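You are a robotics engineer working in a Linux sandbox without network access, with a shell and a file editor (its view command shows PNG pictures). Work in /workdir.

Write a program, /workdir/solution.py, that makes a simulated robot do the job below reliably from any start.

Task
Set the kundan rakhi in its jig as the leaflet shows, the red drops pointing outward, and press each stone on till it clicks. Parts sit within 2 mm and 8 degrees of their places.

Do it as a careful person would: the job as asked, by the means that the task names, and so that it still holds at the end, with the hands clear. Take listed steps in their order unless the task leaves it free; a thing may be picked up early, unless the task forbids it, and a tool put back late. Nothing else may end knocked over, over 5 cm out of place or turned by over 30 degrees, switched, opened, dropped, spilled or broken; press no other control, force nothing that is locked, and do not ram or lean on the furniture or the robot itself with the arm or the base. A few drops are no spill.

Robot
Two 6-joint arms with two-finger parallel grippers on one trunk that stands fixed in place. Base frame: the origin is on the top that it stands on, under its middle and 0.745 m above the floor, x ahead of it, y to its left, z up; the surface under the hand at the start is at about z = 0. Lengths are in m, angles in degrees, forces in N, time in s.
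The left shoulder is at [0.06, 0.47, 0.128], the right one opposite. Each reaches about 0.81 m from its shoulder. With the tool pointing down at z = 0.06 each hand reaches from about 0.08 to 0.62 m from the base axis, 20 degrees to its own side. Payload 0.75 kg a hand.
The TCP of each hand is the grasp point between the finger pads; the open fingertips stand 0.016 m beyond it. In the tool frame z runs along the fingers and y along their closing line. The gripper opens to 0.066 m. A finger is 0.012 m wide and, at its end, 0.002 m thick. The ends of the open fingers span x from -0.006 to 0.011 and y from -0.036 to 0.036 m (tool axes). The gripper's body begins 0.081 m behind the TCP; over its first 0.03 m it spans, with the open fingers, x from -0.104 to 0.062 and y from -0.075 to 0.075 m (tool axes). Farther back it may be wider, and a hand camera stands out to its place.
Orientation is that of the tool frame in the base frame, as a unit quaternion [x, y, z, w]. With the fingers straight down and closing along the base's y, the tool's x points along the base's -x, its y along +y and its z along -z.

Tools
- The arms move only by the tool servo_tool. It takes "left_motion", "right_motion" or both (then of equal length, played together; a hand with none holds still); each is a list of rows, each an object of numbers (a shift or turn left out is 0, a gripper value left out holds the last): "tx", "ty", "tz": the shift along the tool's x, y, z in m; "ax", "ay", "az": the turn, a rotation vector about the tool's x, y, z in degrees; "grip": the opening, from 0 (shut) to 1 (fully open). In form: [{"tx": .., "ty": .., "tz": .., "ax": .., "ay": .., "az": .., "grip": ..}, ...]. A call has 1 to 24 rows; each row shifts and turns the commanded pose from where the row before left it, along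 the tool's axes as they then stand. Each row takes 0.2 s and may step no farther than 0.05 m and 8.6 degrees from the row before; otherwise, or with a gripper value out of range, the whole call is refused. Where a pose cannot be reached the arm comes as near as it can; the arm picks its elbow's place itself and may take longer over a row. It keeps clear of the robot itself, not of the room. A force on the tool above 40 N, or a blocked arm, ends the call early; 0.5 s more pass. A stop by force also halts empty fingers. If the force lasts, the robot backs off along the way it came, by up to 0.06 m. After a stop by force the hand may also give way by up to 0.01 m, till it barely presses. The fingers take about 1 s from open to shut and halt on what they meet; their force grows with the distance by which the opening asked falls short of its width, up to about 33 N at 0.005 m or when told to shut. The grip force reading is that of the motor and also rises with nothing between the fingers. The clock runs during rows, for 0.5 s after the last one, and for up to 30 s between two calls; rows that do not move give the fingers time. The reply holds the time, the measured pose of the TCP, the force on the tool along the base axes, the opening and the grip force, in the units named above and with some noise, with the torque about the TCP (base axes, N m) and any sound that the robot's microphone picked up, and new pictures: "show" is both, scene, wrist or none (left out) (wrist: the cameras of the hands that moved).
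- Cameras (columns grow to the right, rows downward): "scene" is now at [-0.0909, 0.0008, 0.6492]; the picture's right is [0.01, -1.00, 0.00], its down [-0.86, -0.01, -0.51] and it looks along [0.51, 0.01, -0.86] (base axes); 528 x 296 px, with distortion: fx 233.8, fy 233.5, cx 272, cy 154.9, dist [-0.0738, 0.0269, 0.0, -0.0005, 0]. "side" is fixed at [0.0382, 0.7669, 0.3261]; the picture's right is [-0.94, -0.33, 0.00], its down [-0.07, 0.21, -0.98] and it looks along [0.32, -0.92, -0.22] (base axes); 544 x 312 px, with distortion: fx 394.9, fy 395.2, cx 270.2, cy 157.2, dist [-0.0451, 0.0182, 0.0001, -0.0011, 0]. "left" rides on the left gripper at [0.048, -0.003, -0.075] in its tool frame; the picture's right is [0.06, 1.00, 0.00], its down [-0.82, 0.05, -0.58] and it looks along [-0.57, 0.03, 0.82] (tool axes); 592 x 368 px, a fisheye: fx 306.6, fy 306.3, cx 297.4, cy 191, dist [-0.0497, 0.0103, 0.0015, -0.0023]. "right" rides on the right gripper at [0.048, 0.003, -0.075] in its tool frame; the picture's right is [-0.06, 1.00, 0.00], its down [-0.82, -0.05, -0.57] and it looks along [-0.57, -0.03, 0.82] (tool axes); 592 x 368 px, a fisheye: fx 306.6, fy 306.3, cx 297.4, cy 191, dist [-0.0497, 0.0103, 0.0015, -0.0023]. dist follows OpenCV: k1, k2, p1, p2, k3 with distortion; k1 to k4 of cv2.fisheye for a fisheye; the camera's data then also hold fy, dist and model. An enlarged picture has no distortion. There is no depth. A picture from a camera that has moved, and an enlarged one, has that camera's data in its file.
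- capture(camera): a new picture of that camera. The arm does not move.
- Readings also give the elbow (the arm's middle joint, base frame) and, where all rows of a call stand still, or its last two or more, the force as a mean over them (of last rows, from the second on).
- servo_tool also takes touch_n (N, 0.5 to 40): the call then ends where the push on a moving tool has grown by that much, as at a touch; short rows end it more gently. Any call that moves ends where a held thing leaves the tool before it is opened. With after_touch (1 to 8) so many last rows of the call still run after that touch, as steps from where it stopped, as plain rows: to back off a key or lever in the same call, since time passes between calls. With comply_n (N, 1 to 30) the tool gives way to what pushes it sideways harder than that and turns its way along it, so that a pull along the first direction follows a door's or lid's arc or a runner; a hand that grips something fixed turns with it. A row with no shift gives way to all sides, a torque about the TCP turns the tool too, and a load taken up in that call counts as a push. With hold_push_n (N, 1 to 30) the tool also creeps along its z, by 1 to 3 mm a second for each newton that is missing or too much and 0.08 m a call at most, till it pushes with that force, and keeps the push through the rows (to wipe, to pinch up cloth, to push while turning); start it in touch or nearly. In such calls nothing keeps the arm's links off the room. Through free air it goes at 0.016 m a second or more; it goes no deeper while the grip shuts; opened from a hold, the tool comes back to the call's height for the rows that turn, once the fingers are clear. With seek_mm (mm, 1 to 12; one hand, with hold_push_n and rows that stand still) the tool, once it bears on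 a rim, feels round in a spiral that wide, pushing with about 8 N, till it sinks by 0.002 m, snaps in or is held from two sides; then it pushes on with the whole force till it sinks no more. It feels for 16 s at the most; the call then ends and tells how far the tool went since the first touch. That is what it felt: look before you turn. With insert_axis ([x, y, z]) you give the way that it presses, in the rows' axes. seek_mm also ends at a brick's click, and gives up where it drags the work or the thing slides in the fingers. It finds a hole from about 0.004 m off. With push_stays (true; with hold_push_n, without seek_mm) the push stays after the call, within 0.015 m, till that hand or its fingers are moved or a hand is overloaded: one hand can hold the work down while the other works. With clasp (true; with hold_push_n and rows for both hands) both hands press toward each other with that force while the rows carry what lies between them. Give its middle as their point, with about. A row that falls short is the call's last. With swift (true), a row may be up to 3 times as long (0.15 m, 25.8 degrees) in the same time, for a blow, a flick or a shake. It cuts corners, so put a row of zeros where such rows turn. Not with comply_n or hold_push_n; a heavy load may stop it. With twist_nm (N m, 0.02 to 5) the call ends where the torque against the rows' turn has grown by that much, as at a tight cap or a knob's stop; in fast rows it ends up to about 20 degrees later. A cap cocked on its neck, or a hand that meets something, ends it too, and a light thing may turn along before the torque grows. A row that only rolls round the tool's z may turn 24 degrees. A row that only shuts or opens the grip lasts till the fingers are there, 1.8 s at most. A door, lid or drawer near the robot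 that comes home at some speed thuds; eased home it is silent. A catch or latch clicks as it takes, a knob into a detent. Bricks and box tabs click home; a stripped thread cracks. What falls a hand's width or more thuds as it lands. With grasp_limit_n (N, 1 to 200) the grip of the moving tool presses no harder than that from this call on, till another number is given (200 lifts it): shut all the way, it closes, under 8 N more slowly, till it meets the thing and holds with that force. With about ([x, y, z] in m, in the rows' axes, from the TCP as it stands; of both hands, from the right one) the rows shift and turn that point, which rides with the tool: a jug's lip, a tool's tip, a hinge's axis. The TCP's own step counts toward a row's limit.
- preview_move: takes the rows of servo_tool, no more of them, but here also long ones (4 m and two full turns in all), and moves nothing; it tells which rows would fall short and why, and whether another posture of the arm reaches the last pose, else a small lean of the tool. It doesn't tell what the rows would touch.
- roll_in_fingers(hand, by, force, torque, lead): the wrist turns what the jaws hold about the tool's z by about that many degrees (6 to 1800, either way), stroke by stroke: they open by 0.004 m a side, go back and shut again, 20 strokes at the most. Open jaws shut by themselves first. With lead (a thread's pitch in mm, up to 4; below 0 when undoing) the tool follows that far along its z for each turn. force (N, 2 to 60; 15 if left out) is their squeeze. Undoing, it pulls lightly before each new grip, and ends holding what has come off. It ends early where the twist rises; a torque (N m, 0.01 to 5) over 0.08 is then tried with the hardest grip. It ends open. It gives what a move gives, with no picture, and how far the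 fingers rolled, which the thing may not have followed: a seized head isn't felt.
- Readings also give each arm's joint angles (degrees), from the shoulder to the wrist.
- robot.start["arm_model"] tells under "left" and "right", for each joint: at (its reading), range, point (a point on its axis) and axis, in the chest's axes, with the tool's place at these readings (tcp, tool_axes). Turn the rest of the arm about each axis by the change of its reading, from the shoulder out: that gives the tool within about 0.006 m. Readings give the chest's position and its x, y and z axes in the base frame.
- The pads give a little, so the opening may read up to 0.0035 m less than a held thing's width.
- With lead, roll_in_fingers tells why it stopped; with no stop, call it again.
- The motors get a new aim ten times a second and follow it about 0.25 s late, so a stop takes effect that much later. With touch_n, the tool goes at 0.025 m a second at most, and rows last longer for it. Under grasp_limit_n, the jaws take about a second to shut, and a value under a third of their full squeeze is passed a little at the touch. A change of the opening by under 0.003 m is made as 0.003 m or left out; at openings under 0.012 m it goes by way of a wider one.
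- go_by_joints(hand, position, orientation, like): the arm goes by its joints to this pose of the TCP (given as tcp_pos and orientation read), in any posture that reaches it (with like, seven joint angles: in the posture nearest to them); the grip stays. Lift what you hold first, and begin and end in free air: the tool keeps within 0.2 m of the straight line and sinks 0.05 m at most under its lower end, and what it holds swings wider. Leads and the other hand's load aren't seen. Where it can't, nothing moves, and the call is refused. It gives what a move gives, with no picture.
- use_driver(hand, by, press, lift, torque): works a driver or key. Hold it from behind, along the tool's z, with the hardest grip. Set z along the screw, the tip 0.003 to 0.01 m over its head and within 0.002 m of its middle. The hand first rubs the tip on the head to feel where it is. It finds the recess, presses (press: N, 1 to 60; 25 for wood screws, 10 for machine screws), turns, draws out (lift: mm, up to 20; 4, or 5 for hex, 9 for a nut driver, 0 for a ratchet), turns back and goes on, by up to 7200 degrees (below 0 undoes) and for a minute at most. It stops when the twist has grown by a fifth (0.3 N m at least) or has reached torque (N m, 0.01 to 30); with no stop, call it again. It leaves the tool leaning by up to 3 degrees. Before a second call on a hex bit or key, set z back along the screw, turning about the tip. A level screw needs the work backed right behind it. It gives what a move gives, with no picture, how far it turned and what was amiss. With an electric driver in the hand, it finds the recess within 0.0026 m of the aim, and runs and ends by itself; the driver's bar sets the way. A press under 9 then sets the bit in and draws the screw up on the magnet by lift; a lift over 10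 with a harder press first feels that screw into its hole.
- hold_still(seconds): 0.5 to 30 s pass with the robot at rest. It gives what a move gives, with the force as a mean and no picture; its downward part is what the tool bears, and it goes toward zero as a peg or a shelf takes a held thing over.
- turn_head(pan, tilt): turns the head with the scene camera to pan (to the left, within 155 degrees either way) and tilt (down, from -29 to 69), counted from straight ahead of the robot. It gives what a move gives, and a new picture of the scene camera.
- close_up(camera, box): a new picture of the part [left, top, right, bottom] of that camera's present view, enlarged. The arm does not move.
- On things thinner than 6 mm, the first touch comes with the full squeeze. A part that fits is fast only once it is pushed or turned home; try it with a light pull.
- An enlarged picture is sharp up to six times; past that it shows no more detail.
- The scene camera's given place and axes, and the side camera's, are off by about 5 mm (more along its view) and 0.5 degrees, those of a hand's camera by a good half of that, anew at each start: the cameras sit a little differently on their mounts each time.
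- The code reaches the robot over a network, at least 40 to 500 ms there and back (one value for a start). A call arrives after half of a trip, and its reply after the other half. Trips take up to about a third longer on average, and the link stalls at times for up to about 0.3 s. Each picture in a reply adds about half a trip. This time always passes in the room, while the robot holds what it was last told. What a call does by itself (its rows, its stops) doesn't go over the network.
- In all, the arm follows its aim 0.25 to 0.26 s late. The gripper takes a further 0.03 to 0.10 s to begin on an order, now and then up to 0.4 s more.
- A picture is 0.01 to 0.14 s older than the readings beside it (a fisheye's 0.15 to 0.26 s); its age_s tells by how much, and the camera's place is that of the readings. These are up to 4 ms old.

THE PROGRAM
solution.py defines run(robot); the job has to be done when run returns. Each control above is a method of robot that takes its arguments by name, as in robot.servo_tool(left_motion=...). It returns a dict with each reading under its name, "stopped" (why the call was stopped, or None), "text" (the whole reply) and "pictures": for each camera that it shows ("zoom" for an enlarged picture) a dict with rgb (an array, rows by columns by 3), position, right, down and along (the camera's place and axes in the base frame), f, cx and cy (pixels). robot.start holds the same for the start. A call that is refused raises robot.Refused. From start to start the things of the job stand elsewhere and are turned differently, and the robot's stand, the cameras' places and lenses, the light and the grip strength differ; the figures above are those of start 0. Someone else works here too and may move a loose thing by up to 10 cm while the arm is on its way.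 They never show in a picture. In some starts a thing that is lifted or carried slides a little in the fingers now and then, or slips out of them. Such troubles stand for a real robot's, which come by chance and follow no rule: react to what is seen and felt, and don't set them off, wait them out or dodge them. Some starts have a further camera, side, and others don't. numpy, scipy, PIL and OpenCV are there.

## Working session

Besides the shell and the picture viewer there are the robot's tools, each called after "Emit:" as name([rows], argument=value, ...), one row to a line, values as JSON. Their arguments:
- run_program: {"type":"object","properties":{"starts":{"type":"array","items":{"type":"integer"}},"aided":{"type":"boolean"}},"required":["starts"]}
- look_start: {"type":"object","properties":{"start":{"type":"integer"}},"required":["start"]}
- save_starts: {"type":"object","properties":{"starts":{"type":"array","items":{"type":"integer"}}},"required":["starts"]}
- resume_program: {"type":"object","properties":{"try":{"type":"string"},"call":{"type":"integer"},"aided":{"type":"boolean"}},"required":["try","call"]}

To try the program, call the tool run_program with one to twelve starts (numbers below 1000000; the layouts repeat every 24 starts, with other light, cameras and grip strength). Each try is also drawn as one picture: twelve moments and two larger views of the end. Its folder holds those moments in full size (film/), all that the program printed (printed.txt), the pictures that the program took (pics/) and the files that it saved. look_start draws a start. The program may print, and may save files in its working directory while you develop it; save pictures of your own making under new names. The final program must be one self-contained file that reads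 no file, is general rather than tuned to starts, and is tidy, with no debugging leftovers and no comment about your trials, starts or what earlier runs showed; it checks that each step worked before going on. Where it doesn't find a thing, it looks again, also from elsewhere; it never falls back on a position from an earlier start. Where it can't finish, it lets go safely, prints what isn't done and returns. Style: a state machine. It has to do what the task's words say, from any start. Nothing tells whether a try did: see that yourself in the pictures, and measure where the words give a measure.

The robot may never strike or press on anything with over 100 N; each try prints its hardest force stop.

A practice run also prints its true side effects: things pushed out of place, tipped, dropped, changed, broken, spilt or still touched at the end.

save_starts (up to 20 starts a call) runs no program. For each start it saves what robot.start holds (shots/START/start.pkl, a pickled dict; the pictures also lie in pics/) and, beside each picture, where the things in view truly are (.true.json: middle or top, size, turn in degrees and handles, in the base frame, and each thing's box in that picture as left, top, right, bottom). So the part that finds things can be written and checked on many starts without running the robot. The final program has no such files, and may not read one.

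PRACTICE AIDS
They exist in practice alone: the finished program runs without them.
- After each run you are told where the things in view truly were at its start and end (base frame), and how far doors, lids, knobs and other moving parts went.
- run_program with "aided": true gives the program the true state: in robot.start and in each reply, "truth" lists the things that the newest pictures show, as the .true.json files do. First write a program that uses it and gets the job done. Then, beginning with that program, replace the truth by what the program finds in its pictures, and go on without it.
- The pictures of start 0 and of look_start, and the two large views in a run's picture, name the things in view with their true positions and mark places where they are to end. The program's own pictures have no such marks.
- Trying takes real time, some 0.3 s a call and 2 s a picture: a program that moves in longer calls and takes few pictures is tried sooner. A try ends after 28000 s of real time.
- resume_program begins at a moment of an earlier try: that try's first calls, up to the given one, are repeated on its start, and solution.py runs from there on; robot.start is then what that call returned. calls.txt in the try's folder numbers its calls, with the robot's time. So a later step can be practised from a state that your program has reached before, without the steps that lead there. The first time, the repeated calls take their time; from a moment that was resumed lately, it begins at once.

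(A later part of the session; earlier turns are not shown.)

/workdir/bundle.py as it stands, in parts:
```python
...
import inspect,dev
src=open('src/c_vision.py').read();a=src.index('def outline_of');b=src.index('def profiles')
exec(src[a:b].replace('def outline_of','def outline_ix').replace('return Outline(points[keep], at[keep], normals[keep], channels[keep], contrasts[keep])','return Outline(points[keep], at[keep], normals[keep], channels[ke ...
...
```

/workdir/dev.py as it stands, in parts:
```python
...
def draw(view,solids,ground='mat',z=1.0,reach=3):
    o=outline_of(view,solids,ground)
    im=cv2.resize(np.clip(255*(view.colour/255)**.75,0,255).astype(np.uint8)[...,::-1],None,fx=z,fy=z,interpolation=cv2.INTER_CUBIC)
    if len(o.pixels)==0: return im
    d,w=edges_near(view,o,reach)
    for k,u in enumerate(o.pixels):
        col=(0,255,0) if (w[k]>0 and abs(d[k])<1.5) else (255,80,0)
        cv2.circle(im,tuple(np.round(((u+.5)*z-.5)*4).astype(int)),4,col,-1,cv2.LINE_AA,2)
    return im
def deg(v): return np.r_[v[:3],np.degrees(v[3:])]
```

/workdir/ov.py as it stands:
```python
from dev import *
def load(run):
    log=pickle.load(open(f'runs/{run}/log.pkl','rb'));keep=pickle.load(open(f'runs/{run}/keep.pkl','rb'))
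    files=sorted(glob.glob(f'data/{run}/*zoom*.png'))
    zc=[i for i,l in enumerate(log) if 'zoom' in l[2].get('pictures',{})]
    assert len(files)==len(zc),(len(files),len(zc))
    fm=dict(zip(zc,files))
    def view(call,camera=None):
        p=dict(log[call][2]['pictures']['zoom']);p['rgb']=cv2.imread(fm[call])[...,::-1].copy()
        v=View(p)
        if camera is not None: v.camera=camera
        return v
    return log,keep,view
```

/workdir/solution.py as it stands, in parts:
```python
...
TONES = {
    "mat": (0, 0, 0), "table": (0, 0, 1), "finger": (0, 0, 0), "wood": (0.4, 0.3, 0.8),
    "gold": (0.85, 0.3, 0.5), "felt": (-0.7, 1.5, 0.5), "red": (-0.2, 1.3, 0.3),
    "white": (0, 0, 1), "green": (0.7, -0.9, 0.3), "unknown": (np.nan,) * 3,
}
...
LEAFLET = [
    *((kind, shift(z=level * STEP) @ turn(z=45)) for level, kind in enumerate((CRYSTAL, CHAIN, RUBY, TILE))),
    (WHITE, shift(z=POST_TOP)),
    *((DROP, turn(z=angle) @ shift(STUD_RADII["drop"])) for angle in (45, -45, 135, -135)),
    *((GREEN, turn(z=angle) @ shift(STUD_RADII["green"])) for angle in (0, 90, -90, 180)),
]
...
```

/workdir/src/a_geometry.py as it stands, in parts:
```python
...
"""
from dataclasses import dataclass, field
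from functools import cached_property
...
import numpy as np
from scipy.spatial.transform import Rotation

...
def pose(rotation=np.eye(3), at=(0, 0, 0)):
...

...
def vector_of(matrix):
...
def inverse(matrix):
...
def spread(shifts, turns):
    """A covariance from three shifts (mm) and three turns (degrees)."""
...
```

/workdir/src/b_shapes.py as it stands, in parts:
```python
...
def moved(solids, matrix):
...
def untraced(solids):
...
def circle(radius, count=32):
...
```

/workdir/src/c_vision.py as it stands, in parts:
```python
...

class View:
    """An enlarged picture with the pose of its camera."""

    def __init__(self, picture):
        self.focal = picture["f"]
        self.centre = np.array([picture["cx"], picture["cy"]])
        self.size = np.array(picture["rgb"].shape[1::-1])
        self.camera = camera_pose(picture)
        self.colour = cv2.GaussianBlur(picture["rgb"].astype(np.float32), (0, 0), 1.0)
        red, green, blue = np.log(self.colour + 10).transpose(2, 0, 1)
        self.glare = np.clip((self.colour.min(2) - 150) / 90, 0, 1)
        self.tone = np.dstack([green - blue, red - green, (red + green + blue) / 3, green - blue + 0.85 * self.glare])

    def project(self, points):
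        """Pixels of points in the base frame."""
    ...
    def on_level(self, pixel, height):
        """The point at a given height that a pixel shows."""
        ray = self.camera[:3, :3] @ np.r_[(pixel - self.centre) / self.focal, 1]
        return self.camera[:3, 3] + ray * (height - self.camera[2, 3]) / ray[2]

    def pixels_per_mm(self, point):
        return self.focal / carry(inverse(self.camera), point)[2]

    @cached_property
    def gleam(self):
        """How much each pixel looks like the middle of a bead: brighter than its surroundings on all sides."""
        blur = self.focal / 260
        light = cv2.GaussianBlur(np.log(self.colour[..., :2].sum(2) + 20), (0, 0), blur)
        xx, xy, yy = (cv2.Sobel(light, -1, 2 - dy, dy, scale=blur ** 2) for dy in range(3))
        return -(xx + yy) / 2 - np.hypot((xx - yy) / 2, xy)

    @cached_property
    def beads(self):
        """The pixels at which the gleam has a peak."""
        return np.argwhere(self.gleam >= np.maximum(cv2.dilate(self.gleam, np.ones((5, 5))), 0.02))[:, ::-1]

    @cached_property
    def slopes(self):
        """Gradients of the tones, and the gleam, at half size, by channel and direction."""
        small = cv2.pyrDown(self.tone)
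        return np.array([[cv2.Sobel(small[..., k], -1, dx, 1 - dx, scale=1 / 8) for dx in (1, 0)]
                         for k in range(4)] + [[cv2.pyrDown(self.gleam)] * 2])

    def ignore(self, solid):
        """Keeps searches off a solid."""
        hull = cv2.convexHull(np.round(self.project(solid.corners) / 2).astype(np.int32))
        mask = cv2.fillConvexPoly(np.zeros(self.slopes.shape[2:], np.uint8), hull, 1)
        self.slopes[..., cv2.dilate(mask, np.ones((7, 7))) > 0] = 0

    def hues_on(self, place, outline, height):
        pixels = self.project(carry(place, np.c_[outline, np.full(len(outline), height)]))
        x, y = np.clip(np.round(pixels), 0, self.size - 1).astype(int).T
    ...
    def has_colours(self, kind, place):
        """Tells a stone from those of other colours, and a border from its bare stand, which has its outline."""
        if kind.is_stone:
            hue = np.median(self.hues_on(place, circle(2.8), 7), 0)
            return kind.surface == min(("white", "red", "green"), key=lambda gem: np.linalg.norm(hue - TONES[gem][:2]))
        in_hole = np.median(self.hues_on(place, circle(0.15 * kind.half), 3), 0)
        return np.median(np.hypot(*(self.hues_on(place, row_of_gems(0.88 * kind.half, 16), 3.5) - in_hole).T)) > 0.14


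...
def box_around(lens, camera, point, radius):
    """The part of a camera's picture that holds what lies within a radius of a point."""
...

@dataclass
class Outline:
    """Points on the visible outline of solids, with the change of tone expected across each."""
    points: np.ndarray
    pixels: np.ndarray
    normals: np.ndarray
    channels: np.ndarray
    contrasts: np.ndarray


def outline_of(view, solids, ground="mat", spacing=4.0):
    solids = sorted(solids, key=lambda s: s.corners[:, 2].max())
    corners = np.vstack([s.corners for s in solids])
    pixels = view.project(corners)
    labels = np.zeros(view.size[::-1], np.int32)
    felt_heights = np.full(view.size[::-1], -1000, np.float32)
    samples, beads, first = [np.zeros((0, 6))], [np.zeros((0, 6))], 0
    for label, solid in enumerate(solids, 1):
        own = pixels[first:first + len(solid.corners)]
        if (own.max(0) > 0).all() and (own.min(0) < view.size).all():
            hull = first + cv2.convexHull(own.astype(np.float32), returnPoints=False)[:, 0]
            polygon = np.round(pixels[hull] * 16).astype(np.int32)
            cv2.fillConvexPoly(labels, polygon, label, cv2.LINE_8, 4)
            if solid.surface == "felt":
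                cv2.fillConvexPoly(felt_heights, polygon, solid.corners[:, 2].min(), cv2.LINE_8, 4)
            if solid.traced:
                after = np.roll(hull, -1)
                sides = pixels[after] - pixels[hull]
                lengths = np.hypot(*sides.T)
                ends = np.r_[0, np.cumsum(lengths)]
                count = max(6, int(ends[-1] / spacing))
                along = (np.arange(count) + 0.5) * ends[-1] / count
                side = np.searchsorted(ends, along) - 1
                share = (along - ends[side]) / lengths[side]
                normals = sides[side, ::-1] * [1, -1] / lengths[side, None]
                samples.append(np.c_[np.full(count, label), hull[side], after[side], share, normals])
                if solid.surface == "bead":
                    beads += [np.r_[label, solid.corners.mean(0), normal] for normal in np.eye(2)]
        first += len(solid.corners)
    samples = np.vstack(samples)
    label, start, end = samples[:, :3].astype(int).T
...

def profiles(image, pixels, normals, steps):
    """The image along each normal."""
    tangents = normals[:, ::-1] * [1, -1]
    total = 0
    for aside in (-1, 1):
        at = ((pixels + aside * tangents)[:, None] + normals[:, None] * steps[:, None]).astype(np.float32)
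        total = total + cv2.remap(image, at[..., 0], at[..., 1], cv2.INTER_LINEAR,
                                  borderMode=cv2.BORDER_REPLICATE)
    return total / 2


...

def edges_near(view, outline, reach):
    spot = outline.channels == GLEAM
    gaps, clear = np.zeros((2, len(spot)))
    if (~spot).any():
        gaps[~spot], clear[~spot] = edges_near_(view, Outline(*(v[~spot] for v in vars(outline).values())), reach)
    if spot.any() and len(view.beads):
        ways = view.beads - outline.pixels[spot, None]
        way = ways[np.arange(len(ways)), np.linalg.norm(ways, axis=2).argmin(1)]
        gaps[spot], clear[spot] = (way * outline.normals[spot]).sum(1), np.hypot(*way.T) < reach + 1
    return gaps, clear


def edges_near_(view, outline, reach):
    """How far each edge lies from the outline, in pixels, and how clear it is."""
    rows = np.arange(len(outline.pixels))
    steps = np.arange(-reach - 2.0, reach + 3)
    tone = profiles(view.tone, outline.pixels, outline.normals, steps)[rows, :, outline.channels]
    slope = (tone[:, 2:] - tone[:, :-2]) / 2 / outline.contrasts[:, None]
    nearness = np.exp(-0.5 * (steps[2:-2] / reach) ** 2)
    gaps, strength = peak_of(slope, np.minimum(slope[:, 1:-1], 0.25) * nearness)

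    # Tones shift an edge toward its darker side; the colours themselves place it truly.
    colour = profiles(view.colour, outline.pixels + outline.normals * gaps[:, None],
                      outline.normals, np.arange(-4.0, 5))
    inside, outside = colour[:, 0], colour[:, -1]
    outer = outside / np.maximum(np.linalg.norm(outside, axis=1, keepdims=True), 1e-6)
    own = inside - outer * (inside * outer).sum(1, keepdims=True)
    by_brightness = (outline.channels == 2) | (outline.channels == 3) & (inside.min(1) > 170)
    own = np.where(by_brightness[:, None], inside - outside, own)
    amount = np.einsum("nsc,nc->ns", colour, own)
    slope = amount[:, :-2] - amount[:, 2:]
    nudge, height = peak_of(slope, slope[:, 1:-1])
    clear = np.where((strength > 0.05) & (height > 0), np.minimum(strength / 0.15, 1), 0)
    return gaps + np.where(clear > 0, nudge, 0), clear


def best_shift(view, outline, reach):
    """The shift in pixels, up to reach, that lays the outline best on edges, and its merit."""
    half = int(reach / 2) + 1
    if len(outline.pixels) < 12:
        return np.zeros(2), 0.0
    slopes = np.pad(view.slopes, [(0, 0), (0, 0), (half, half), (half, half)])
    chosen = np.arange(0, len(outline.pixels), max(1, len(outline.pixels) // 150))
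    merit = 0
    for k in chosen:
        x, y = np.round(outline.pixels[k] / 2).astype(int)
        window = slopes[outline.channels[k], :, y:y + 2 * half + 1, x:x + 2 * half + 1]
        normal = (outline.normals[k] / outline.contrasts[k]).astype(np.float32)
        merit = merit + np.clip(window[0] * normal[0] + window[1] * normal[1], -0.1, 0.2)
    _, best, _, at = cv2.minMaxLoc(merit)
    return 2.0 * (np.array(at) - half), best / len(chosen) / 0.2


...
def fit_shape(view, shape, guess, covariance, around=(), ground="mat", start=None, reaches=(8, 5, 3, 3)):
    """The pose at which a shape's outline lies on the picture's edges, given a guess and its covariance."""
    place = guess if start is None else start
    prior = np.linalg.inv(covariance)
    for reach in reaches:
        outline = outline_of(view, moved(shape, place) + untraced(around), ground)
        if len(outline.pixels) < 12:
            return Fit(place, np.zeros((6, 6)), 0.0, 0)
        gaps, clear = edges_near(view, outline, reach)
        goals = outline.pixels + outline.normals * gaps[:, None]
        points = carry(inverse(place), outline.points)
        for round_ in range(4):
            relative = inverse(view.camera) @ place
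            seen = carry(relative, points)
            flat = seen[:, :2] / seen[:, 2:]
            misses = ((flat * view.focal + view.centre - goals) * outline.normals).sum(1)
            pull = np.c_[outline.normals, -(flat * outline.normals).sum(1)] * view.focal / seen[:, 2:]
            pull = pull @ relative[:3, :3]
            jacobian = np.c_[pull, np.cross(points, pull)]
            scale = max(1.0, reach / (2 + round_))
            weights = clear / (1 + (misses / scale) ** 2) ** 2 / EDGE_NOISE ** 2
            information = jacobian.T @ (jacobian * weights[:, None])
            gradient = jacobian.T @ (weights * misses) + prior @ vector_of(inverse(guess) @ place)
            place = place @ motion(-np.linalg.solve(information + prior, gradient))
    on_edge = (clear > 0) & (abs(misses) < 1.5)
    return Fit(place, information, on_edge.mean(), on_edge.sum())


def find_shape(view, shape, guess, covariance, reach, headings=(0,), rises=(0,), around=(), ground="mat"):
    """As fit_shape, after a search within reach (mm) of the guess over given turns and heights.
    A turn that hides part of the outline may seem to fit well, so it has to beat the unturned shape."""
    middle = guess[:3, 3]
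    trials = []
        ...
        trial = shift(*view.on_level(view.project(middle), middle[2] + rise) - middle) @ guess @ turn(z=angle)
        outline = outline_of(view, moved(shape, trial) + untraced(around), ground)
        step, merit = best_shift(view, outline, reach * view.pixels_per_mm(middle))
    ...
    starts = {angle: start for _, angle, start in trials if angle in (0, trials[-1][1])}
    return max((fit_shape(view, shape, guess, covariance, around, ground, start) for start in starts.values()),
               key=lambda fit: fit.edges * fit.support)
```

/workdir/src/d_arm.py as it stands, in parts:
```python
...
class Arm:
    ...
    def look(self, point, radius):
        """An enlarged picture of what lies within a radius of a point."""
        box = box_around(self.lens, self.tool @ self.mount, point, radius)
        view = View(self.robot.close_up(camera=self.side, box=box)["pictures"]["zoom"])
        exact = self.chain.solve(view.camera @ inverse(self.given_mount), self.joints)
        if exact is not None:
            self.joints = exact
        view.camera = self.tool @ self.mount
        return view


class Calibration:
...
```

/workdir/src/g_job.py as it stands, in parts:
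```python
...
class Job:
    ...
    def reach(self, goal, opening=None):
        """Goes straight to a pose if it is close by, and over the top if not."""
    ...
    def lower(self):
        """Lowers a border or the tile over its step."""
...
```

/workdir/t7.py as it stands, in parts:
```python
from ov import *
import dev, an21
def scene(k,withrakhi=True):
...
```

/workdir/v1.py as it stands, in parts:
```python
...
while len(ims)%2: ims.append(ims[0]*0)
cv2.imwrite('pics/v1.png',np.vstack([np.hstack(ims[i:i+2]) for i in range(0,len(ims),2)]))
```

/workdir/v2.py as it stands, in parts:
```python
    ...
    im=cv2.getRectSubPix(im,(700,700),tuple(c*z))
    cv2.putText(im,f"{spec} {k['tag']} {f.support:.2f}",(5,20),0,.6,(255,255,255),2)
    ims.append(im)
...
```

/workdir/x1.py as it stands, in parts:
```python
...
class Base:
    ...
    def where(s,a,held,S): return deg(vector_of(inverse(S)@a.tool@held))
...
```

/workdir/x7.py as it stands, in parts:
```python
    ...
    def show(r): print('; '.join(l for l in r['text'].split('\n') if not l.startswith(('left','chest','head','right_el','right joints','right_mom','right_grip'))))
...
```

View /workdir/pics/t15.png

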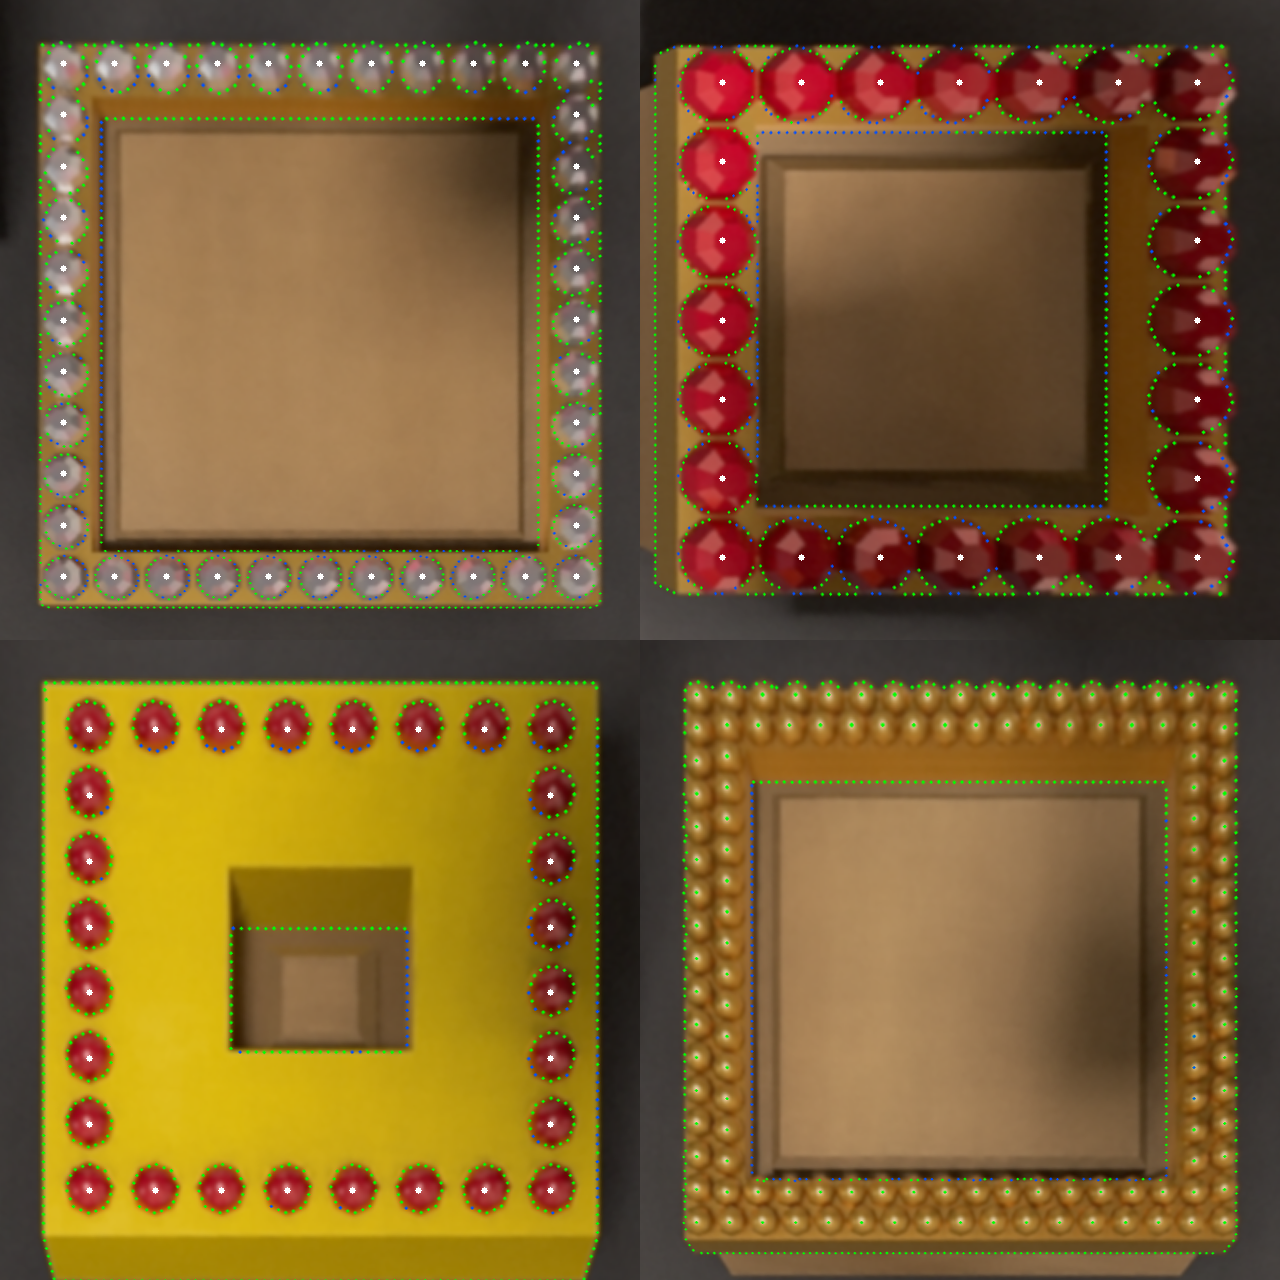

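```bash
cd /workdir && cp old/src_032/c_vision.py src/c_vision.py && python3 - <<'E'
p='src/c_vision.py';s=open(p).read()
def rep(a,b):
    global s
    assert s.count(a)==1,(s.count(a),a)
    s=s.replace(a,b)
rep('''class View:
    """An enlarged picture with the pose of its camera."""

    def __init__(self, picture):
        self.focal = picture["f"]
''','''# The channels of a view in which a mark can show.
YELLOW, RED, LIGHT, YELLOW_OR_GLARE, GLEAM = range(5)


class View:
    """An enlarged picture of something at about a given distance, with the pose of its camera."""

    def __init__(self, picture, distance=100.0):
        self.focal, self.distance = picture["f"], distance
''')
rep('''    @cached_property
    def slopes(self):
        """Gradients of the tones at half size, by tone and direction."""
        small = cv2.pyrDown(self.tone)
        return np.array([[cv2.Sobel(small[..., k], -1, dx, 1 - dx, scale=1 / 8) for dx in (1, 0)]
                         for k in range(4)])
''','''    @cached_property
    def gleam(self):
        """How much each pixel looks like the middle of a bead, which is brighter than all around it."""
        blur = 0.4 * self.focal / self.distance
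        light = cv2.GaussianBlur(np.log(self.colour[..., :2].sum(2) + 20), (0, 0), blur)
        xx, xy, yy = (cv2.Sobel(light, -1, 2 - dy, dy, scale=blur ** 2 / 2) for dy in range(3))
        return -(xx + yy) / 2 - np.hypot((xx - yy) / 2, xy)

    @cached_property
    def beads(self):
        """The pixels at which the gleam has a peak."""
        least = np.maximum(cv2.dilate(self.gleam, np.ones((5, 5))), min(self.gleam.max(), 0.05))
        return KDTree(np.argwhere(self.gleam >= least)[:, ::-1])

    @cached_property
    def slopes(self):
        """Gradients of the tones, and the gleam, at half size, by channel and direction."""
        small = cv2.pyrDown(self.tone)
        return np.array([[cv2.Sobel(small[..., k], -1, dx, 1 - dx, scale=1 / 8) for dx in (1, 0)]
                         for k in range(GLEAM)] + [[cv2.pyrDown(self.gleam)] * 2])
''')
a=s.index('@dataclass\nclass Outline');b=s.index('def profiles(')
s=s[:a]+'''@dataclass
class Marks:
    """Visible points of solids, each with a direction and the change that is expected along it."""
    points: np.ndarray
    pixels: np.ndarray
    normals: np.ndarray
    channels: np.ndarray
    contrasts: np.ndarray


class Drawing:
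    """Solids as a view would show them, the higher ones drawn over the lower."""

    def __init__(self, view, solids):
        self.view = view
        self.solids = sorted(solids, key=lambda solid: solid.corners[:, 2].max())
        self.labels = np.zeros(view.size[::-1], np.int32)
        self.felt_heights = np.full(view.size[::-1], -1000, np.float32)
        self.outlines, self.beads = [np.zeros((0, 6))], [np.zeros((0, 6))]     # label, point, normal
        ends = np.cumsum([len(solid.corners) for solid in self.solids])
        projected = np.split(view.project(np.vstack([solid.corners for solid in self.solids])), ends)
        for label, (solid, pixels) in enumerate(zip(self.solids, projected), 1):
            if (pixels.max(0) > 0).all() and (pixels.min(0) < view.size).all():
                self.draw(label, solid, pixels)

    def draw(self, label, solid, pixels):
        hull = cv2.convexHull(pixels.astype(np.float32), returnPoints=False)[:, 0]
        polygon = np.round(pixels[hull] * 16).astype(np.int32)
        cv2.fillConvexPoly(self.labels, polygon, label, cv2.LINE_8, 4)
        if solid.surface == "felt":
            cv2.fillConvexPoly(self.felt_heights, polygon, solid.corners[:, 2].min(), cv2.LINE_8, 4)
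        if not solid.traced:
            return
        after = np.roll(hull, -1)
        sides = pixels[after] - pixels[hull]
        lengths = np.hypot(*sides.T)
        ends = np.r_[0, np.cumsum(lengths)]
        count = max(6, int(ends[-1] / 4))
        along = (np.arange(count) + 0.5) * ends[-1] / count
        side = np.searchsorted(ends, along) - 1
        share = ((along - ends[side]) / lengths[side])[:, None]
        points = solid.corners[hull[side]] * (1 - share) + solid.corners[after[side]] * share
        self.outlines.append(np.c_[np.full(count, label), points, sides[side, ::-1] * [1, -1] / lengths[side, None]])
        if solid.surface == "bead":
            self.beads += [np.r_[label, solid.corners.mean(0), normal] for normal in np.eye(2)]

    def at(self, image, pixels):
        x, y = np.clip(np.round(pixels), 0, self.view.size - 1).astype(int).T
        return image[y, x]

    def unpack(self, samples):
        samples = np.vstack(samples)
        return samples[:, 0].astype(int), samples[:, 1:4], self.view.project(samples[:, 1:4]), samples[:, 4:]

    def edge_marks(self):
        label, points, pixels, normals = self.unpack(self.outlines)
        tones = np.array([TONES["mat"]] + [TONES[solid.surface] for solid in self.solids])
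        deep, within, beyond, far = (self.at(self.labels, pixels + normals * step) for step in (-3.5, -2, 2, 3.5))
        change = tones[beyond] - tones[label]
        channels = np.where(abs(change[:, YELLOW]) >= 0.3, YELLOW, np.where(abs(change[:, RED]) >= 0.6, RED, LIGHT))
        contrasts = change[np.arange(len(change)), channels]
        keep = (within == label) & (beyond < label) & (self.at(self.felt_heights, pixels) < points[:, 2] + 1.5)
        keep &= (tones[deep] == tones[label]).all(1) & (tones[far] == tones[beyond]).all(1) & (abs(contrasts) > 0.2)

        # Gold that glares is as white as a crystal: it tells no edge against one, and counts as gold against the rest.
        by_white = (tones[[label, beyond]] == TONES["white"]).all(2).any(0)
        keep &= ~by_white | (channels != YELLOW) | (self.at(self.view.glare, pixels + 2.5 * normals) == 0)
        channels[(channels == YELLOW) & ~by_white] = YELLOW_OR_GLARE
        return keep, points, pixels, normals, channels, contrasts

    def bead_marks(self):
        label, points, pixels, normals = self.unpack(self.beads)
        keep = self.at(self.labels, pixels) == label
        return keep, points, pixels, normals, np.full(len(label), GLEAM), np.ones(len(label))

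    def marks(self):
        keep, points, pixels, *rest = map(np.concatenate, zip(self.edge_marks(), self.bead_marks()))
        keep &= ((pixels > 6) & (pixels < self.view.size - 7)).all(1)
        return Marks(*(values[keep] for values in (points, pixels, *rest)))


'''+s[b:]
rep('''def edges_near(view, outline, reach):
    """How far each edge lies from the outline, in pixels, and how clear it is."""''','''def beads_near(view, outline, reach):
    """How far the nearest bead lies from each mark, in pixels, and whether it is within reach."""
    distances, nearest = view.beads.query(outline.pixels)
    return ((view.beads.data[nearest] - outline.pixels) * outline.normals).sum(1), distances < reach + 1


def edges_near(view, outline, reach):
    """How far an edge lies from each mark, in pixels, and how clear it is."""''')
rep('[rows, :, outline.channels]','[rows, :, outline.channels % GLEAM]')
rep('(outline.channels == 2) | (outline.channels == 3) &','(outline.channels == LIGHT) | (outline.channels == YELLOW_OR_GLARE) &')
rep('''        gaps, clear = edges_near(view, outline, reach)
''','''        gaps, clear = edges_near(view, outline, reach)
        if GLEAM in outline.channels:
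            gaps, clear = np.where(outline.channels == GLEAM, beads_near(view, outline, reach), (gaps, clear))
''')
rep('outline_of(view, moved(shape, place) + untraced(around), ground)','Drawing(view, moved(shape, place) + untraced(around)).marks()')
rep('outline_of(view, moved(shape, trial) + untraced(around), ground)','Drawing(view, moved(shape, trial) + untraced(around)).marks()')
s=s.replace(', ground="mat"','').replace('around, ground, start','around, start')
b=s.index('def profiles(')
t=s[b:].replace('outline.','marks.').replace('view, outline,','view, marks,').replace('outline = ','marks = ').replace('lays the outline best on edges','lays the marks best on edges')
s=s[:b]+t
open(p,'w').write(s)
p='src/a_geometry.py';s=open(p).read()
rep('from scipy.spatial.transform','from scipy.spatial import KDTree\nfrom scipy.spatial.transform')
rep('dataclass, field','dataclass')
open(p,'w').write(s)
p='src/d_arm.py';s=open(p).read()
rep('''        box = box_around(self.lens, self.tool @ self.mount, point, radius)
        view = View(self.robot.close_up(camera=self.side, box=box)["pictures"]["zoom"])
''','''        camera = self.tool @ self.mount
        reply = self.robot.close_up(camera=self.side, box=box_around(self.lens, camera, point, radius))
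        view = View(reply["pictures"]["zoom"], np.linalg.norm(point - camera[:3, 3]))
''')
open(p,'w').write(s)
p='dev.py';s=open(p).read()
rep("o=outline_of(view,solids,ground)","o=Drawing(view,solids).marks()")
rep("d,w=edges_near(view,o,reach)","d,w=np.where(o.channels==GLEAM,beads_near(view,o,reach),edges_near(view,o,reach))")
open(p,'w').write(s)
p='ov.py';s=open(p).read()
rep("        if camera is not None: v.camera=camera\n","""        if camera is not None: v.camera=camera
        for k in keep:
            if k['call']==call: v.distance=np.linalg.norm(k['guess'][:3,3]-k['camera'][:3,3]);break
""")
open(p,'w').write(s)
E
grep -n "field\b\|outline" src/c_vision.py src/g_job.py | head -20
sed -i 's/^import dev, an21/import dev/' t7.py
cat > t13.py <<'E'
from ov import *
import t7, dev
for run in sorted(glob.glob('runs/032*')):
    run=run[5:]
    log,keep,view=load(run); s=run[9:]+' '
    for k in keep:
        if k['step']!=int(sys.argv[2]) or k['tag'].endswith('backing'): continue
        if not k['tag'].endswith(sys.argv[1]): continue
        kind=LEAFLET[k['step']][0]
        v=view(k['call'],k['camera']); ar=t7.scene(k)
        if k['tag']=='locate': f=find_shape(v,kind.shape,k['guess'],spread((18,18,1),(.5,.5,90)),18,headings=range(0,90,6),around=ar[:2])
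        elif 'held' in k['tag']: f=find_shape(v,kind.shape,k['guess'],spread(1,(2,2,20)),3,around=ar)
        elif 'take' in k['tag']: f=find_shape(v,kind.shape,k['guess'],spread(2,(.5,.5,3)),3,around=ar)
        else: f=find_shape(v,kind.shape,k['guess'],spread((2, 2, 0.15), (0.3, 0.3, 20)),4,headings=(-8,-4,0,4,8),around=ar)
        print(s,k['call'],'old',deg(vector_of(inverse(k['guess'])@k['pose'])),'%.2f'%k['support'],'new',deg(vector_of(inverse(k['guess'])@f.pose)),'%.2f'%f.support,'z %.1f %.1f'%(k['pose'][2,3]-k['backing'][2,3],f.pose[2,3]-k['backing'][2,3]))
E
python3 t13.py seated 2 | head -3; python3 t13.py part 1; python3 t13.py held 1
```

```text
src/c_vision.py:62:    def hues_on(self, place, outline, height):
src/c_vision.py:63:        pixels = self.project(carry(place, np.c_[outline, np.full(len(outline), height)]))
src/c_vision.py:68:        """Tells a stone from those of other colours, and a border from its bare stand, which has its outline."""
src/c_vision.py:112:        self.outlines, self.beads = [np.zeros((0, 6))], [np.zeros((0, 6))]     # label, point, normal
src/c_vision.py:136:        self.outlines.append(np.c_[np.full(count, label), points, sides[side, ::-1] * [1, -1] / lengths[side, None]])
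src/c_vision.py:149:        label, points, pixels, normals = self.unpack(self.outlines)
src/c_vision.py:256:    """The pose at which a shape's outline lies on the picture's edges, given a guess and its covariance."""
src/c_vision.py:287:    A turn that hides part of the outline may seem to fit well, so it has to beat the unturned shape."""
139  155 old [ 0.32 -0.02 -0.12  0.17  0.03 -0.13] 0.74 new [ 0.32 -0.01 -0.12  0.17  0.04 -0.12] 0.74 z 6.3 6.3
165  158 old [ 0.46  0.07 -0.15 -0.05 -0.07  0.05] 0.78 new [ 0.46  0.07 -0.15 -0.05 -0.07  0.05] 0.78 z 6.3 6.3
204  121 old [-0.09  0.13 -0.12 -0.03 -0.08 -1.11] 0.77 new [-0.09  0.13 -0.12 -0.03 -0.08 -1.11] 0.78 z 6.3 6.3
139  75 old [ 0.06 -0.2  -0.77 -0.21 -0.09 -0.1 ] 0.70 new [ 0.01 -0.08 -0.6  -0.02 -0.25 -0.03] 0.82 z -7.7 -7.5
139  80 old [-0.11 -0.16 -0.14  0.11  0.19 -0.16] 0.74 new [-0.16 -0.06 -0.    0.21 -0.06 -0.02] 0.72 z -7.5 -7.4
165  78 old [-0.18  0.03  0.08 -0.46  0.25 -0.24] 0.74 new [-0.21  0.06  0.17 -0.17 -0.02 -0.16] 0.84 z -7.5 -7.4
165  83 old [-0.3   0.49 -0.35 -0.52  0.23  0.01] 0.71 new [-0.34  0.47 -0.37 -0.48 -0.18  0.22] 0.84 z -7.9 -7.9
204  72 old [-0.33 -0.07 -0.04 -0.31 -0.29 -0.03] 0.65 new [-0.28 -0.02 -0.2  -0.45 -0.83 -0.05] 0.73 z -7.6 -7.8
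204  77 old [-0.04  0.14 -0.11 -0.2  -0.46  0.07] 0.64 new [-0.02  0.19 -0.17 -0.35 -0.77  0.01] 0.77 z -7.8 -7.8
301  88 old [-0.09 -0.76 -0.17  0.02 -0.09  0.06] 0.85 new [-0.11 -0.76 -0.12  0.01 -0.22  0.11] 0.70 z -7.7 -7.7
301  95 old [ 0.02 -0.05  0.83  0.13 -0.02  0.07] 0.82 new [-0.   -0.12  0.96  0.    0.    0.08] 0.70 z -7.0 -6.9
314  72 old [-0.21 -0.03 -0.04 -0.38  0.2  -0.21] 0.67 new [-0.17  0.01  0.15 -0.32 -0.2  -0.2 ] 0.73 z -7.1 -6.9
314  76 old [-0.3   0.02 -0.12 -0.38 -0.21  0.02] 0.67 new [-0.31  0.08  0.1  -0.4  -0.37  0.  ] 0.74 z -7.2 -7.0
327  82 old [ 0.45 -0.08 -0.4  -0.14  0.02 -0.08] 0.71 new [ 0.42 -0.01 -0.32  0.07 -0.34  0.08] 0.82 z -6.2 -6.1
327  87 old [-0.04  0.2  -0.58  0.39  0.31 -0.17] 0.75 new [-0.06  0.32 -0.4   0.52  0.08 -0.02] 0.74 z -6.6 -6.5
340  93 old [-0.58 -0.28  0.16 -1.05 -0.45 -0.13] 0.56 new [-0.68  0.34  0.34  0.02  0.17  0.23] 0.43 z -8.8 -8.6
340  104 old [ 0.23 -0.23  0.26 -0.47 -0.08  0.21] 0.64 new [ 0.02 -0.54  1.12  0.01  0.28  0.16] 0.48 z -8.7 -7.8
340  107 old [ 0.17 -0.41  0.53  0.83  0.29  0.31] 0.64 new [-0.02 -0.32  0.84 -0.72  0.26  0.12] 0.54 z -8.3 -8.0
340  116 old [-0.07 -0.41  0.37  0.65  0.08 -0.19] 0.62 new [-0.31 -0.43  0.87 -1.06  0.44 -0.24] 0.51 z -8.2 -7.7
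340  140 old [ 0. -0.  0.  0.  0.  0.] 0.00 new [ 0. -0.  0.  0.  0.  0.] 0.00 z -6.3 -6.3
340  146 old [ 0.27  0.69 -1.87 -0.11  0.74 -0.24] 0.49 new [ 0.04  0.71 -1.65 -0.04 -0.1  -0.22] 0.28 z 5.5 5.7
340  151 old [-0.66  0.23  1.78  0.04 -0.14  0.12] 0.43 new [-0.34  0.02  0.83  0.42 -1.54  0.49] 0.34 z 8.1 7.1
353  94 old [-0.26 -0.21  0.66  0.65  0.27 -0.06] 0.61 new [-0.32 -0.4   1.04  0.21  0.06 -0.22] 0.55 z -7.2 -6.8
353  103 old [ 0.07 -0.48 -0.55 -0.65  0.02 -0.22] 0.58 new [-0.36 -1.25  1.34 -0.04  0.43 -0.17] 0.55 z -8.0 -6.1
366  76 old [ 0.01 -0.45 -0.38 -0.48  0.36 -0.13] 0.67 new [-0.05 -0.41 -0.29 -0.25 -0.01  0.03] 0.82 z -7.8 -7.7
366  81 old [-0.14  0.05 -0.52 -0.53  0.24  0.06] 0.68 new [-0.18  0.04 -0.55 -0.49 -0.13  0.26] 0.82 z -8.1 -8.1
379  82 old [ 0.34 -0.03  0.39 -0.39  0.03  0.07] 0.82 new [ 0.33 -0.05  0.34 -0.28 -0.2   0.12] 0.87 z -7.7 -7.7
379  92 old [-0.68 -0.12 -0.23  0.19  0.06 -0.12] 0.78 new [-0.71 -0.11 -0.16  0.11  0.11 -0.18] 0.78 z -8.0 -8.0
392  70 old [ 0.02 -0.19  1.76 -0.16 -0.14 -0.16] 0.78 new [ 0.03  0.03  1.69 -0.74 -0.12 -0.19] 0.48 z -7.1 -7.2
392  81 old [ 0.26 -0.58  0.55  0.12 -0.11  0.03] 0.79 new [ 0.21 -0.63  0.82  0.3   0.46  0.12] 0.65 z -7.1 -6.8
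405  68 old [ 0.15 -0.12  1.33 -0.45  0.06 -0.02] 0.76 new [ 0.16 -0.11  1.33 -0.47  0.09 -0.02] 0.87 z -7.9 -7.8
405  74 old [ 0.09 -0.08  0.64 -0.57  0.01  0.02] 0.76 new [ 0.08 -0.06  0.69 -0.47  0.06  0.02] 0.88 z -7.8 -7.7
139  84 old [-0.11 -0.69  0.04 -0.5   0.22 -0.23] 0.69 new [-0.11 -0.61  0.13 -0.43  0.32 -0.34] 0.69 z 14.3 14.4
139  97 old [-0.24 -0.02  0.12 -0.1  -0.05 -0.15] 0.65 new [-0.23 -0.04  0.11 -0.15  0.04 -0.23] 0.71 z 10.2 10.2
165  87 old [-0.08 -0.23  0.99  0.86 -0.35  0.16] 0.70 new [ 0.16 -0.67 -0.05 -0.66  0.14 -0.05] 0.77 z 17.7 16.7
165  90 old [ 0.11  0.08  0.45 -0.29  0.47 -0.18] 0.64 new [ 0.35 -0.31 -0.52 -1.45  0.55 -0.24] 0.76 z 9.6 8.6
165  103 old [ 0.33 -0.24 -0.24 -1.47  0.22 -0.18] 0.64 new [ 0.33 -0.23 -0.31 -1.35 -0.   -0.12] 0.77 z 18.4 18.3
165  109 old [-0.18  0.46  0.95  1.5  -0.49  0.16] 0.68 new [ 0.07  0.02 -0.14  0.   -0.1   0.03] 0.79 z 10.3 9.2
204  81 old [-0.14  0.12  0.11 -0.22 -0.62  0.18] 0.65 new [-0.11  0.12  0.03 -0.15 -0.84  0.25] 0.79 z 18.4 18.3
204  86 old [-0.66 -0.13  0.58  0.32  1.4   0.06] 0.69 new [-0.4   0.11 -0.12  0.04  0.23 -0.01] 0.80 z 9.9 9.2
301  99 old [ 0.18 -0.41  1.06 -0.46 -0.28  0.23] 0.69 new [ 0.2  -0.25  0.91 -0.31 -0.31  0.21] 0.60 z 23.1 22.9
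301  110 old [-0.03 -0.63  0.26  0.05  0.04  0.01] 0.69 new [-0.03 -0.56  0.18  0.08  0.16  0.17] 0.55 z 9.1 9.1
314  80 old [-0.36 -0.38  1.46  0.1   0.81  0.12] 0.71 new [ 0.05 -0.05  0.54 -0.29 -0.8  -0.08] 0.85 z 19.1 18.2
314  87 old [-0.72  0.13  0.65 -0.05  0.11 -0.03] 0.64 new [-0.3   0.48 -0.25 -0.27 -1.41 -0.2 ] 0.79 z 8.5 7.6
327  91 old [ 0.16 -0.61  0.39 -0.44  0.    0.08] 0.65 new [ 0.17 -0.55  0.47 -0.39  0.1   0.01] 0.74 z 12.7 12.8
327  95 old [ 0.04  0.21  0.37  0.26  0.09 -0.08] 0.64 new [ 0.07  0.19  0.36  0.17  0.17 -0.12] 0.75 z 9.2 9.2
340  120 old [ 0.4  -0.38  0.67  0.39 -0.25  0.35] 0.66 new [ 0.07 -0.93  1.56 -0.53 -0.49  0.28] 0.61 z 23.2 24.1
340  125 old [ 0.24 -0.37  0.48 -0.12  0.08 -0.01] 0.66 new [-0.03 -0.66  1.16  0.06 -0.33 -0.01] 0.65 z 10.1 10.8
340  155 old [-0.33 -0.26 -0.29  3.58 -2.61  0.63] 0.52 new [ 0.12  0.09 -3.17 -0.42 -0.15 -0.13] 0.73 z 19.2 16.3
340  157 old [-0.13  0.25  0.15 -0.28 -0.48 -0.06] 0.56 new [-0.2   1.25  0.43 -0.76  0.23 -0.12] 0.40 z 20.5 20.8
340  162 old [-0.22 -0.31 -0.55  1.06 -0.27  0.21] 0.70 new [-0.34 -0.01  0.08 -1.49  0.24 -0.13] 0.45 z 8.3 8.9
353  107 old [-0.38 -0.11  1.12  0.55  0.3   0.33] 0.67 new [-0.72  0.    0.92  0.79 -0.09  0.17] 0.60 z 21.7 21.5
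353  112 old [-0.   -0.15  0.82  0.15 -0.18 -0.06] 0.67 new [-0.11 -0.11  0.77  0.27 -1.47 -0.69] 0.65 z 10.3 10.3
366  85 old [ 0.31  0.2  -0.08 -0.74  0.52  0.04] 0.68 new [ 0.31  0.2  -0.11 -0.77  0.52  0.08] 0.80 z 17.2 17.1
366  90 old [-0.79  0.67  1.24  1.31 -0.53  0.14] 0.65 new [-0.53  0.14  0.06 -0.14 -0.02  0.  ] 0.77 z 10.9 9.7
379  96 old [ 0.17  0.8   0.8   0.24 -0.23  0.44] 0.73 new [ 0.45  0.14  0.02 -0.43  0.25  0.06] 0.73 z 17.5 16.7
379  105 old [ 0.12  0.77  0.42  0.06 -0.3   0.12] 0.68 new [ 0.4   0.09 -0.32 -0.79  0.5  -0.43] 0.76 z 9.5 8.8
392  85 old [-0.05 -0.37  0.56  0.38  0.08  0.27] 0.71 new [-0.1  -0.06  0.33  1.04 -0.23  0.1 ] 0.62 z 24.2 24.0
392  97 old [-0.18 -0.2   0.41  0.01 -0.01 -0.05] 0.68 new [-0.17 -0.02  0.23  0.21 -0.5  -0.43] 0.59 z 10.0 9.8
405  78 old [-0.41  0.8   1.05  1.11  0.19 -0.1 ] 0.63 new [-0.04  0.35 -0.05 -0.62  0.3  -0.24] 0.83 z 18.2 17.1
405  89 old [-0.01 -0.19  0.19  0.39  0.61 -0.27] 0.62 new [ 0.43 -0.62 -0.63 -1.8   0.13 -0.17] 0.75 z 8.0 7.2
```

```bash
cd /workdir && cat > v5.py <<'E'
from ov import *
import t7
ims=[]
for spec in sys.argv[1:]:
    run,call,*n=spec.split(':');call=int(call);n=int(n[0]) if n else 0
    log,keep,view=load(run)
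    k=[k for k in keep if k['call']==call][n]
    kind=LEAFLET[k['step']][0]
    v=view(call,k['camera']);ar=t7.scene(k)
    f=find_shape(v,kind.shape,k['guess'],spread(2,(.5,.5,3)),3,around=ar)
    for rise in (-3,-2,-1,0,1,2,3,4):
        g=find_shape(v,kind.shape,k['guess'],spread(3,(3,3,3)),3,rises=(rise,),around=ar);print(spec,rise,deg(vector_of(inverse(k['guess'])@g.pose)),round(g.support,2))
    im=draw(v,moved(kind.shape,f.pose)+untraced(ar),z=1.7)
    for b in v.beads.data: cv2.circle(im,tuple(((b+.5)*1.7).astype(int)),1,(0,0,0),-1)
    c=(v.project(f.pose[:3,3])*1.7).astype(int).clip(350,1006-350)
    im=im[c[1]-350:c[1]+350,c[0]-350:c[0]+350].copy()
    cv2.putText(im,f"{spec} {k['tag']} {f.support:.2f}",(5,20),0,.6,(255,255,255),2)
    ims.append(im)
while len(ims)%2: ims.append(ims[0]*0)
cv2.imwrite('pics/v1.png',np.vstack([np.hstack(ims[i:i+2]) for i in range(0,len(ims),2)]))
E
python3 v5.py 032_start340:93 032_start340:116 032_start392:70 032_start353:103
```

```text
032_start340:93 -3 [-0.09  1.57 -1.75 -1.93 -1.33 -0.5 ] 0.32
032_start340:93 -2 [-0.16  1.66 -1.5  -0.58 -0.99 -0.16] 0.39
032_start340:93 -1 [-0.66  0.64 -0.01 -0.08  0.53  0.24] 0.46
032_start340:93 0 [-0.68  0.4   0.26 -0.11  0.48  0.3 ] 0.43
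032_start340:93 1 [-0.95 -0.82  1.8  -0.31  0.58 -0.02] 0.5
032_start340:93 2 [-0.96 -0.81  1.85  0.02  0.62  0.09] 0.52
032_start340:93 3 [-1.19 -1.15  2.52 -0.28  1.26  0.54] 0.51
032_start340:93 4 [-1.24 -1.37  2.9  -0.78  0.3   0.07] 0.54
032_start340:116 -3 [ 0.88  1.15 -3.07  0.49  0.51 -0.14] 0.41
032_start340:116 -2 [ 0.24  1.65 -2.14  0.78 -0.04 -0.33] 0.41
032_start340:116 -1 [-0.16  0.4  -0.29 -0.37  0.33 -0.05] 0.53
032_start340:116 0 [-0.33 -0.51  0.98 -1.23  0.68 -0.18] 0.52
032_start340:116 1 [-0.39 -1.    1.41 -0.56  0.4  -0.36] 0.54
032_start340:116 2 [-0.31 -0.78  1.02 -0.03  0.49 -0.08] 0.54
032_start340:116 3 [-0.72 -1.66  2.41 -1.59  0.48 -0.08] 0.5
032_start340:116 4 [-0.76 -2.22  2.68  0.15 -0.31 -0.48] 0.39
032_start392:70 -3 [ 0.5   1.91 -0.3  -0.08  0.4   0.05] 0.42
032_start392:70 -2 [ 0.51  1.91 -0.29 -0.09  0.42  0.06] 0.42
032_start392:70 -1 [ 0.08  0.29  1.49 -1.01 -0.29 -0.24] 0.46
032_start392:70 0 [ 0.02  0.05  1.76 -1.1  -0.2  -0.22] 0.48
032_start392:70 1 [-0.02 -0.13  1.95 -0.53  0.16 -0.08] 0.55
032_start392:70 2 [-0.03 -0.34  2.12 -0.05  0.54 -0.06] 0.6
032_start392:70 3 [-0.27 -1.08  3.1  -0.37  0.46 -0.17] 0.52
032_start392:70 4 [-0.43 -5.21  3.56 -0.28 -0.08 -0.33] 0.28
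032_start353:103 -3 [ 0.33  2.26 -3.12  0.91  0.07  0.38] 0.44
032_start353:103 -2 [-0.13  0.69 -0.86 -0.57  0.56  0.3 ] 0.48
032_start353:103 -1 [-0.14 -0.17 -0.05  0.21  0.74  0.15] 0.55
032_start353:103 0 [-0.45 -1.27  1.38  0.01  1.24  0.24] 0.57
032_start353:103 1 [-0.47 -1.29  1.42  0.03  1.27  0.31] 0.55
032_start353:103 2 [-0.32 -1.54  1.77 -0.47  2.    0.76] 0.49
032_start353:103 3 [-0.47 -1.3   1.44  0.01  1.31  0.32] 0.55
032_start353:103 4 [-0.36 -3.26  3.78  0.09 -1.34 -0.48] 0.29
```

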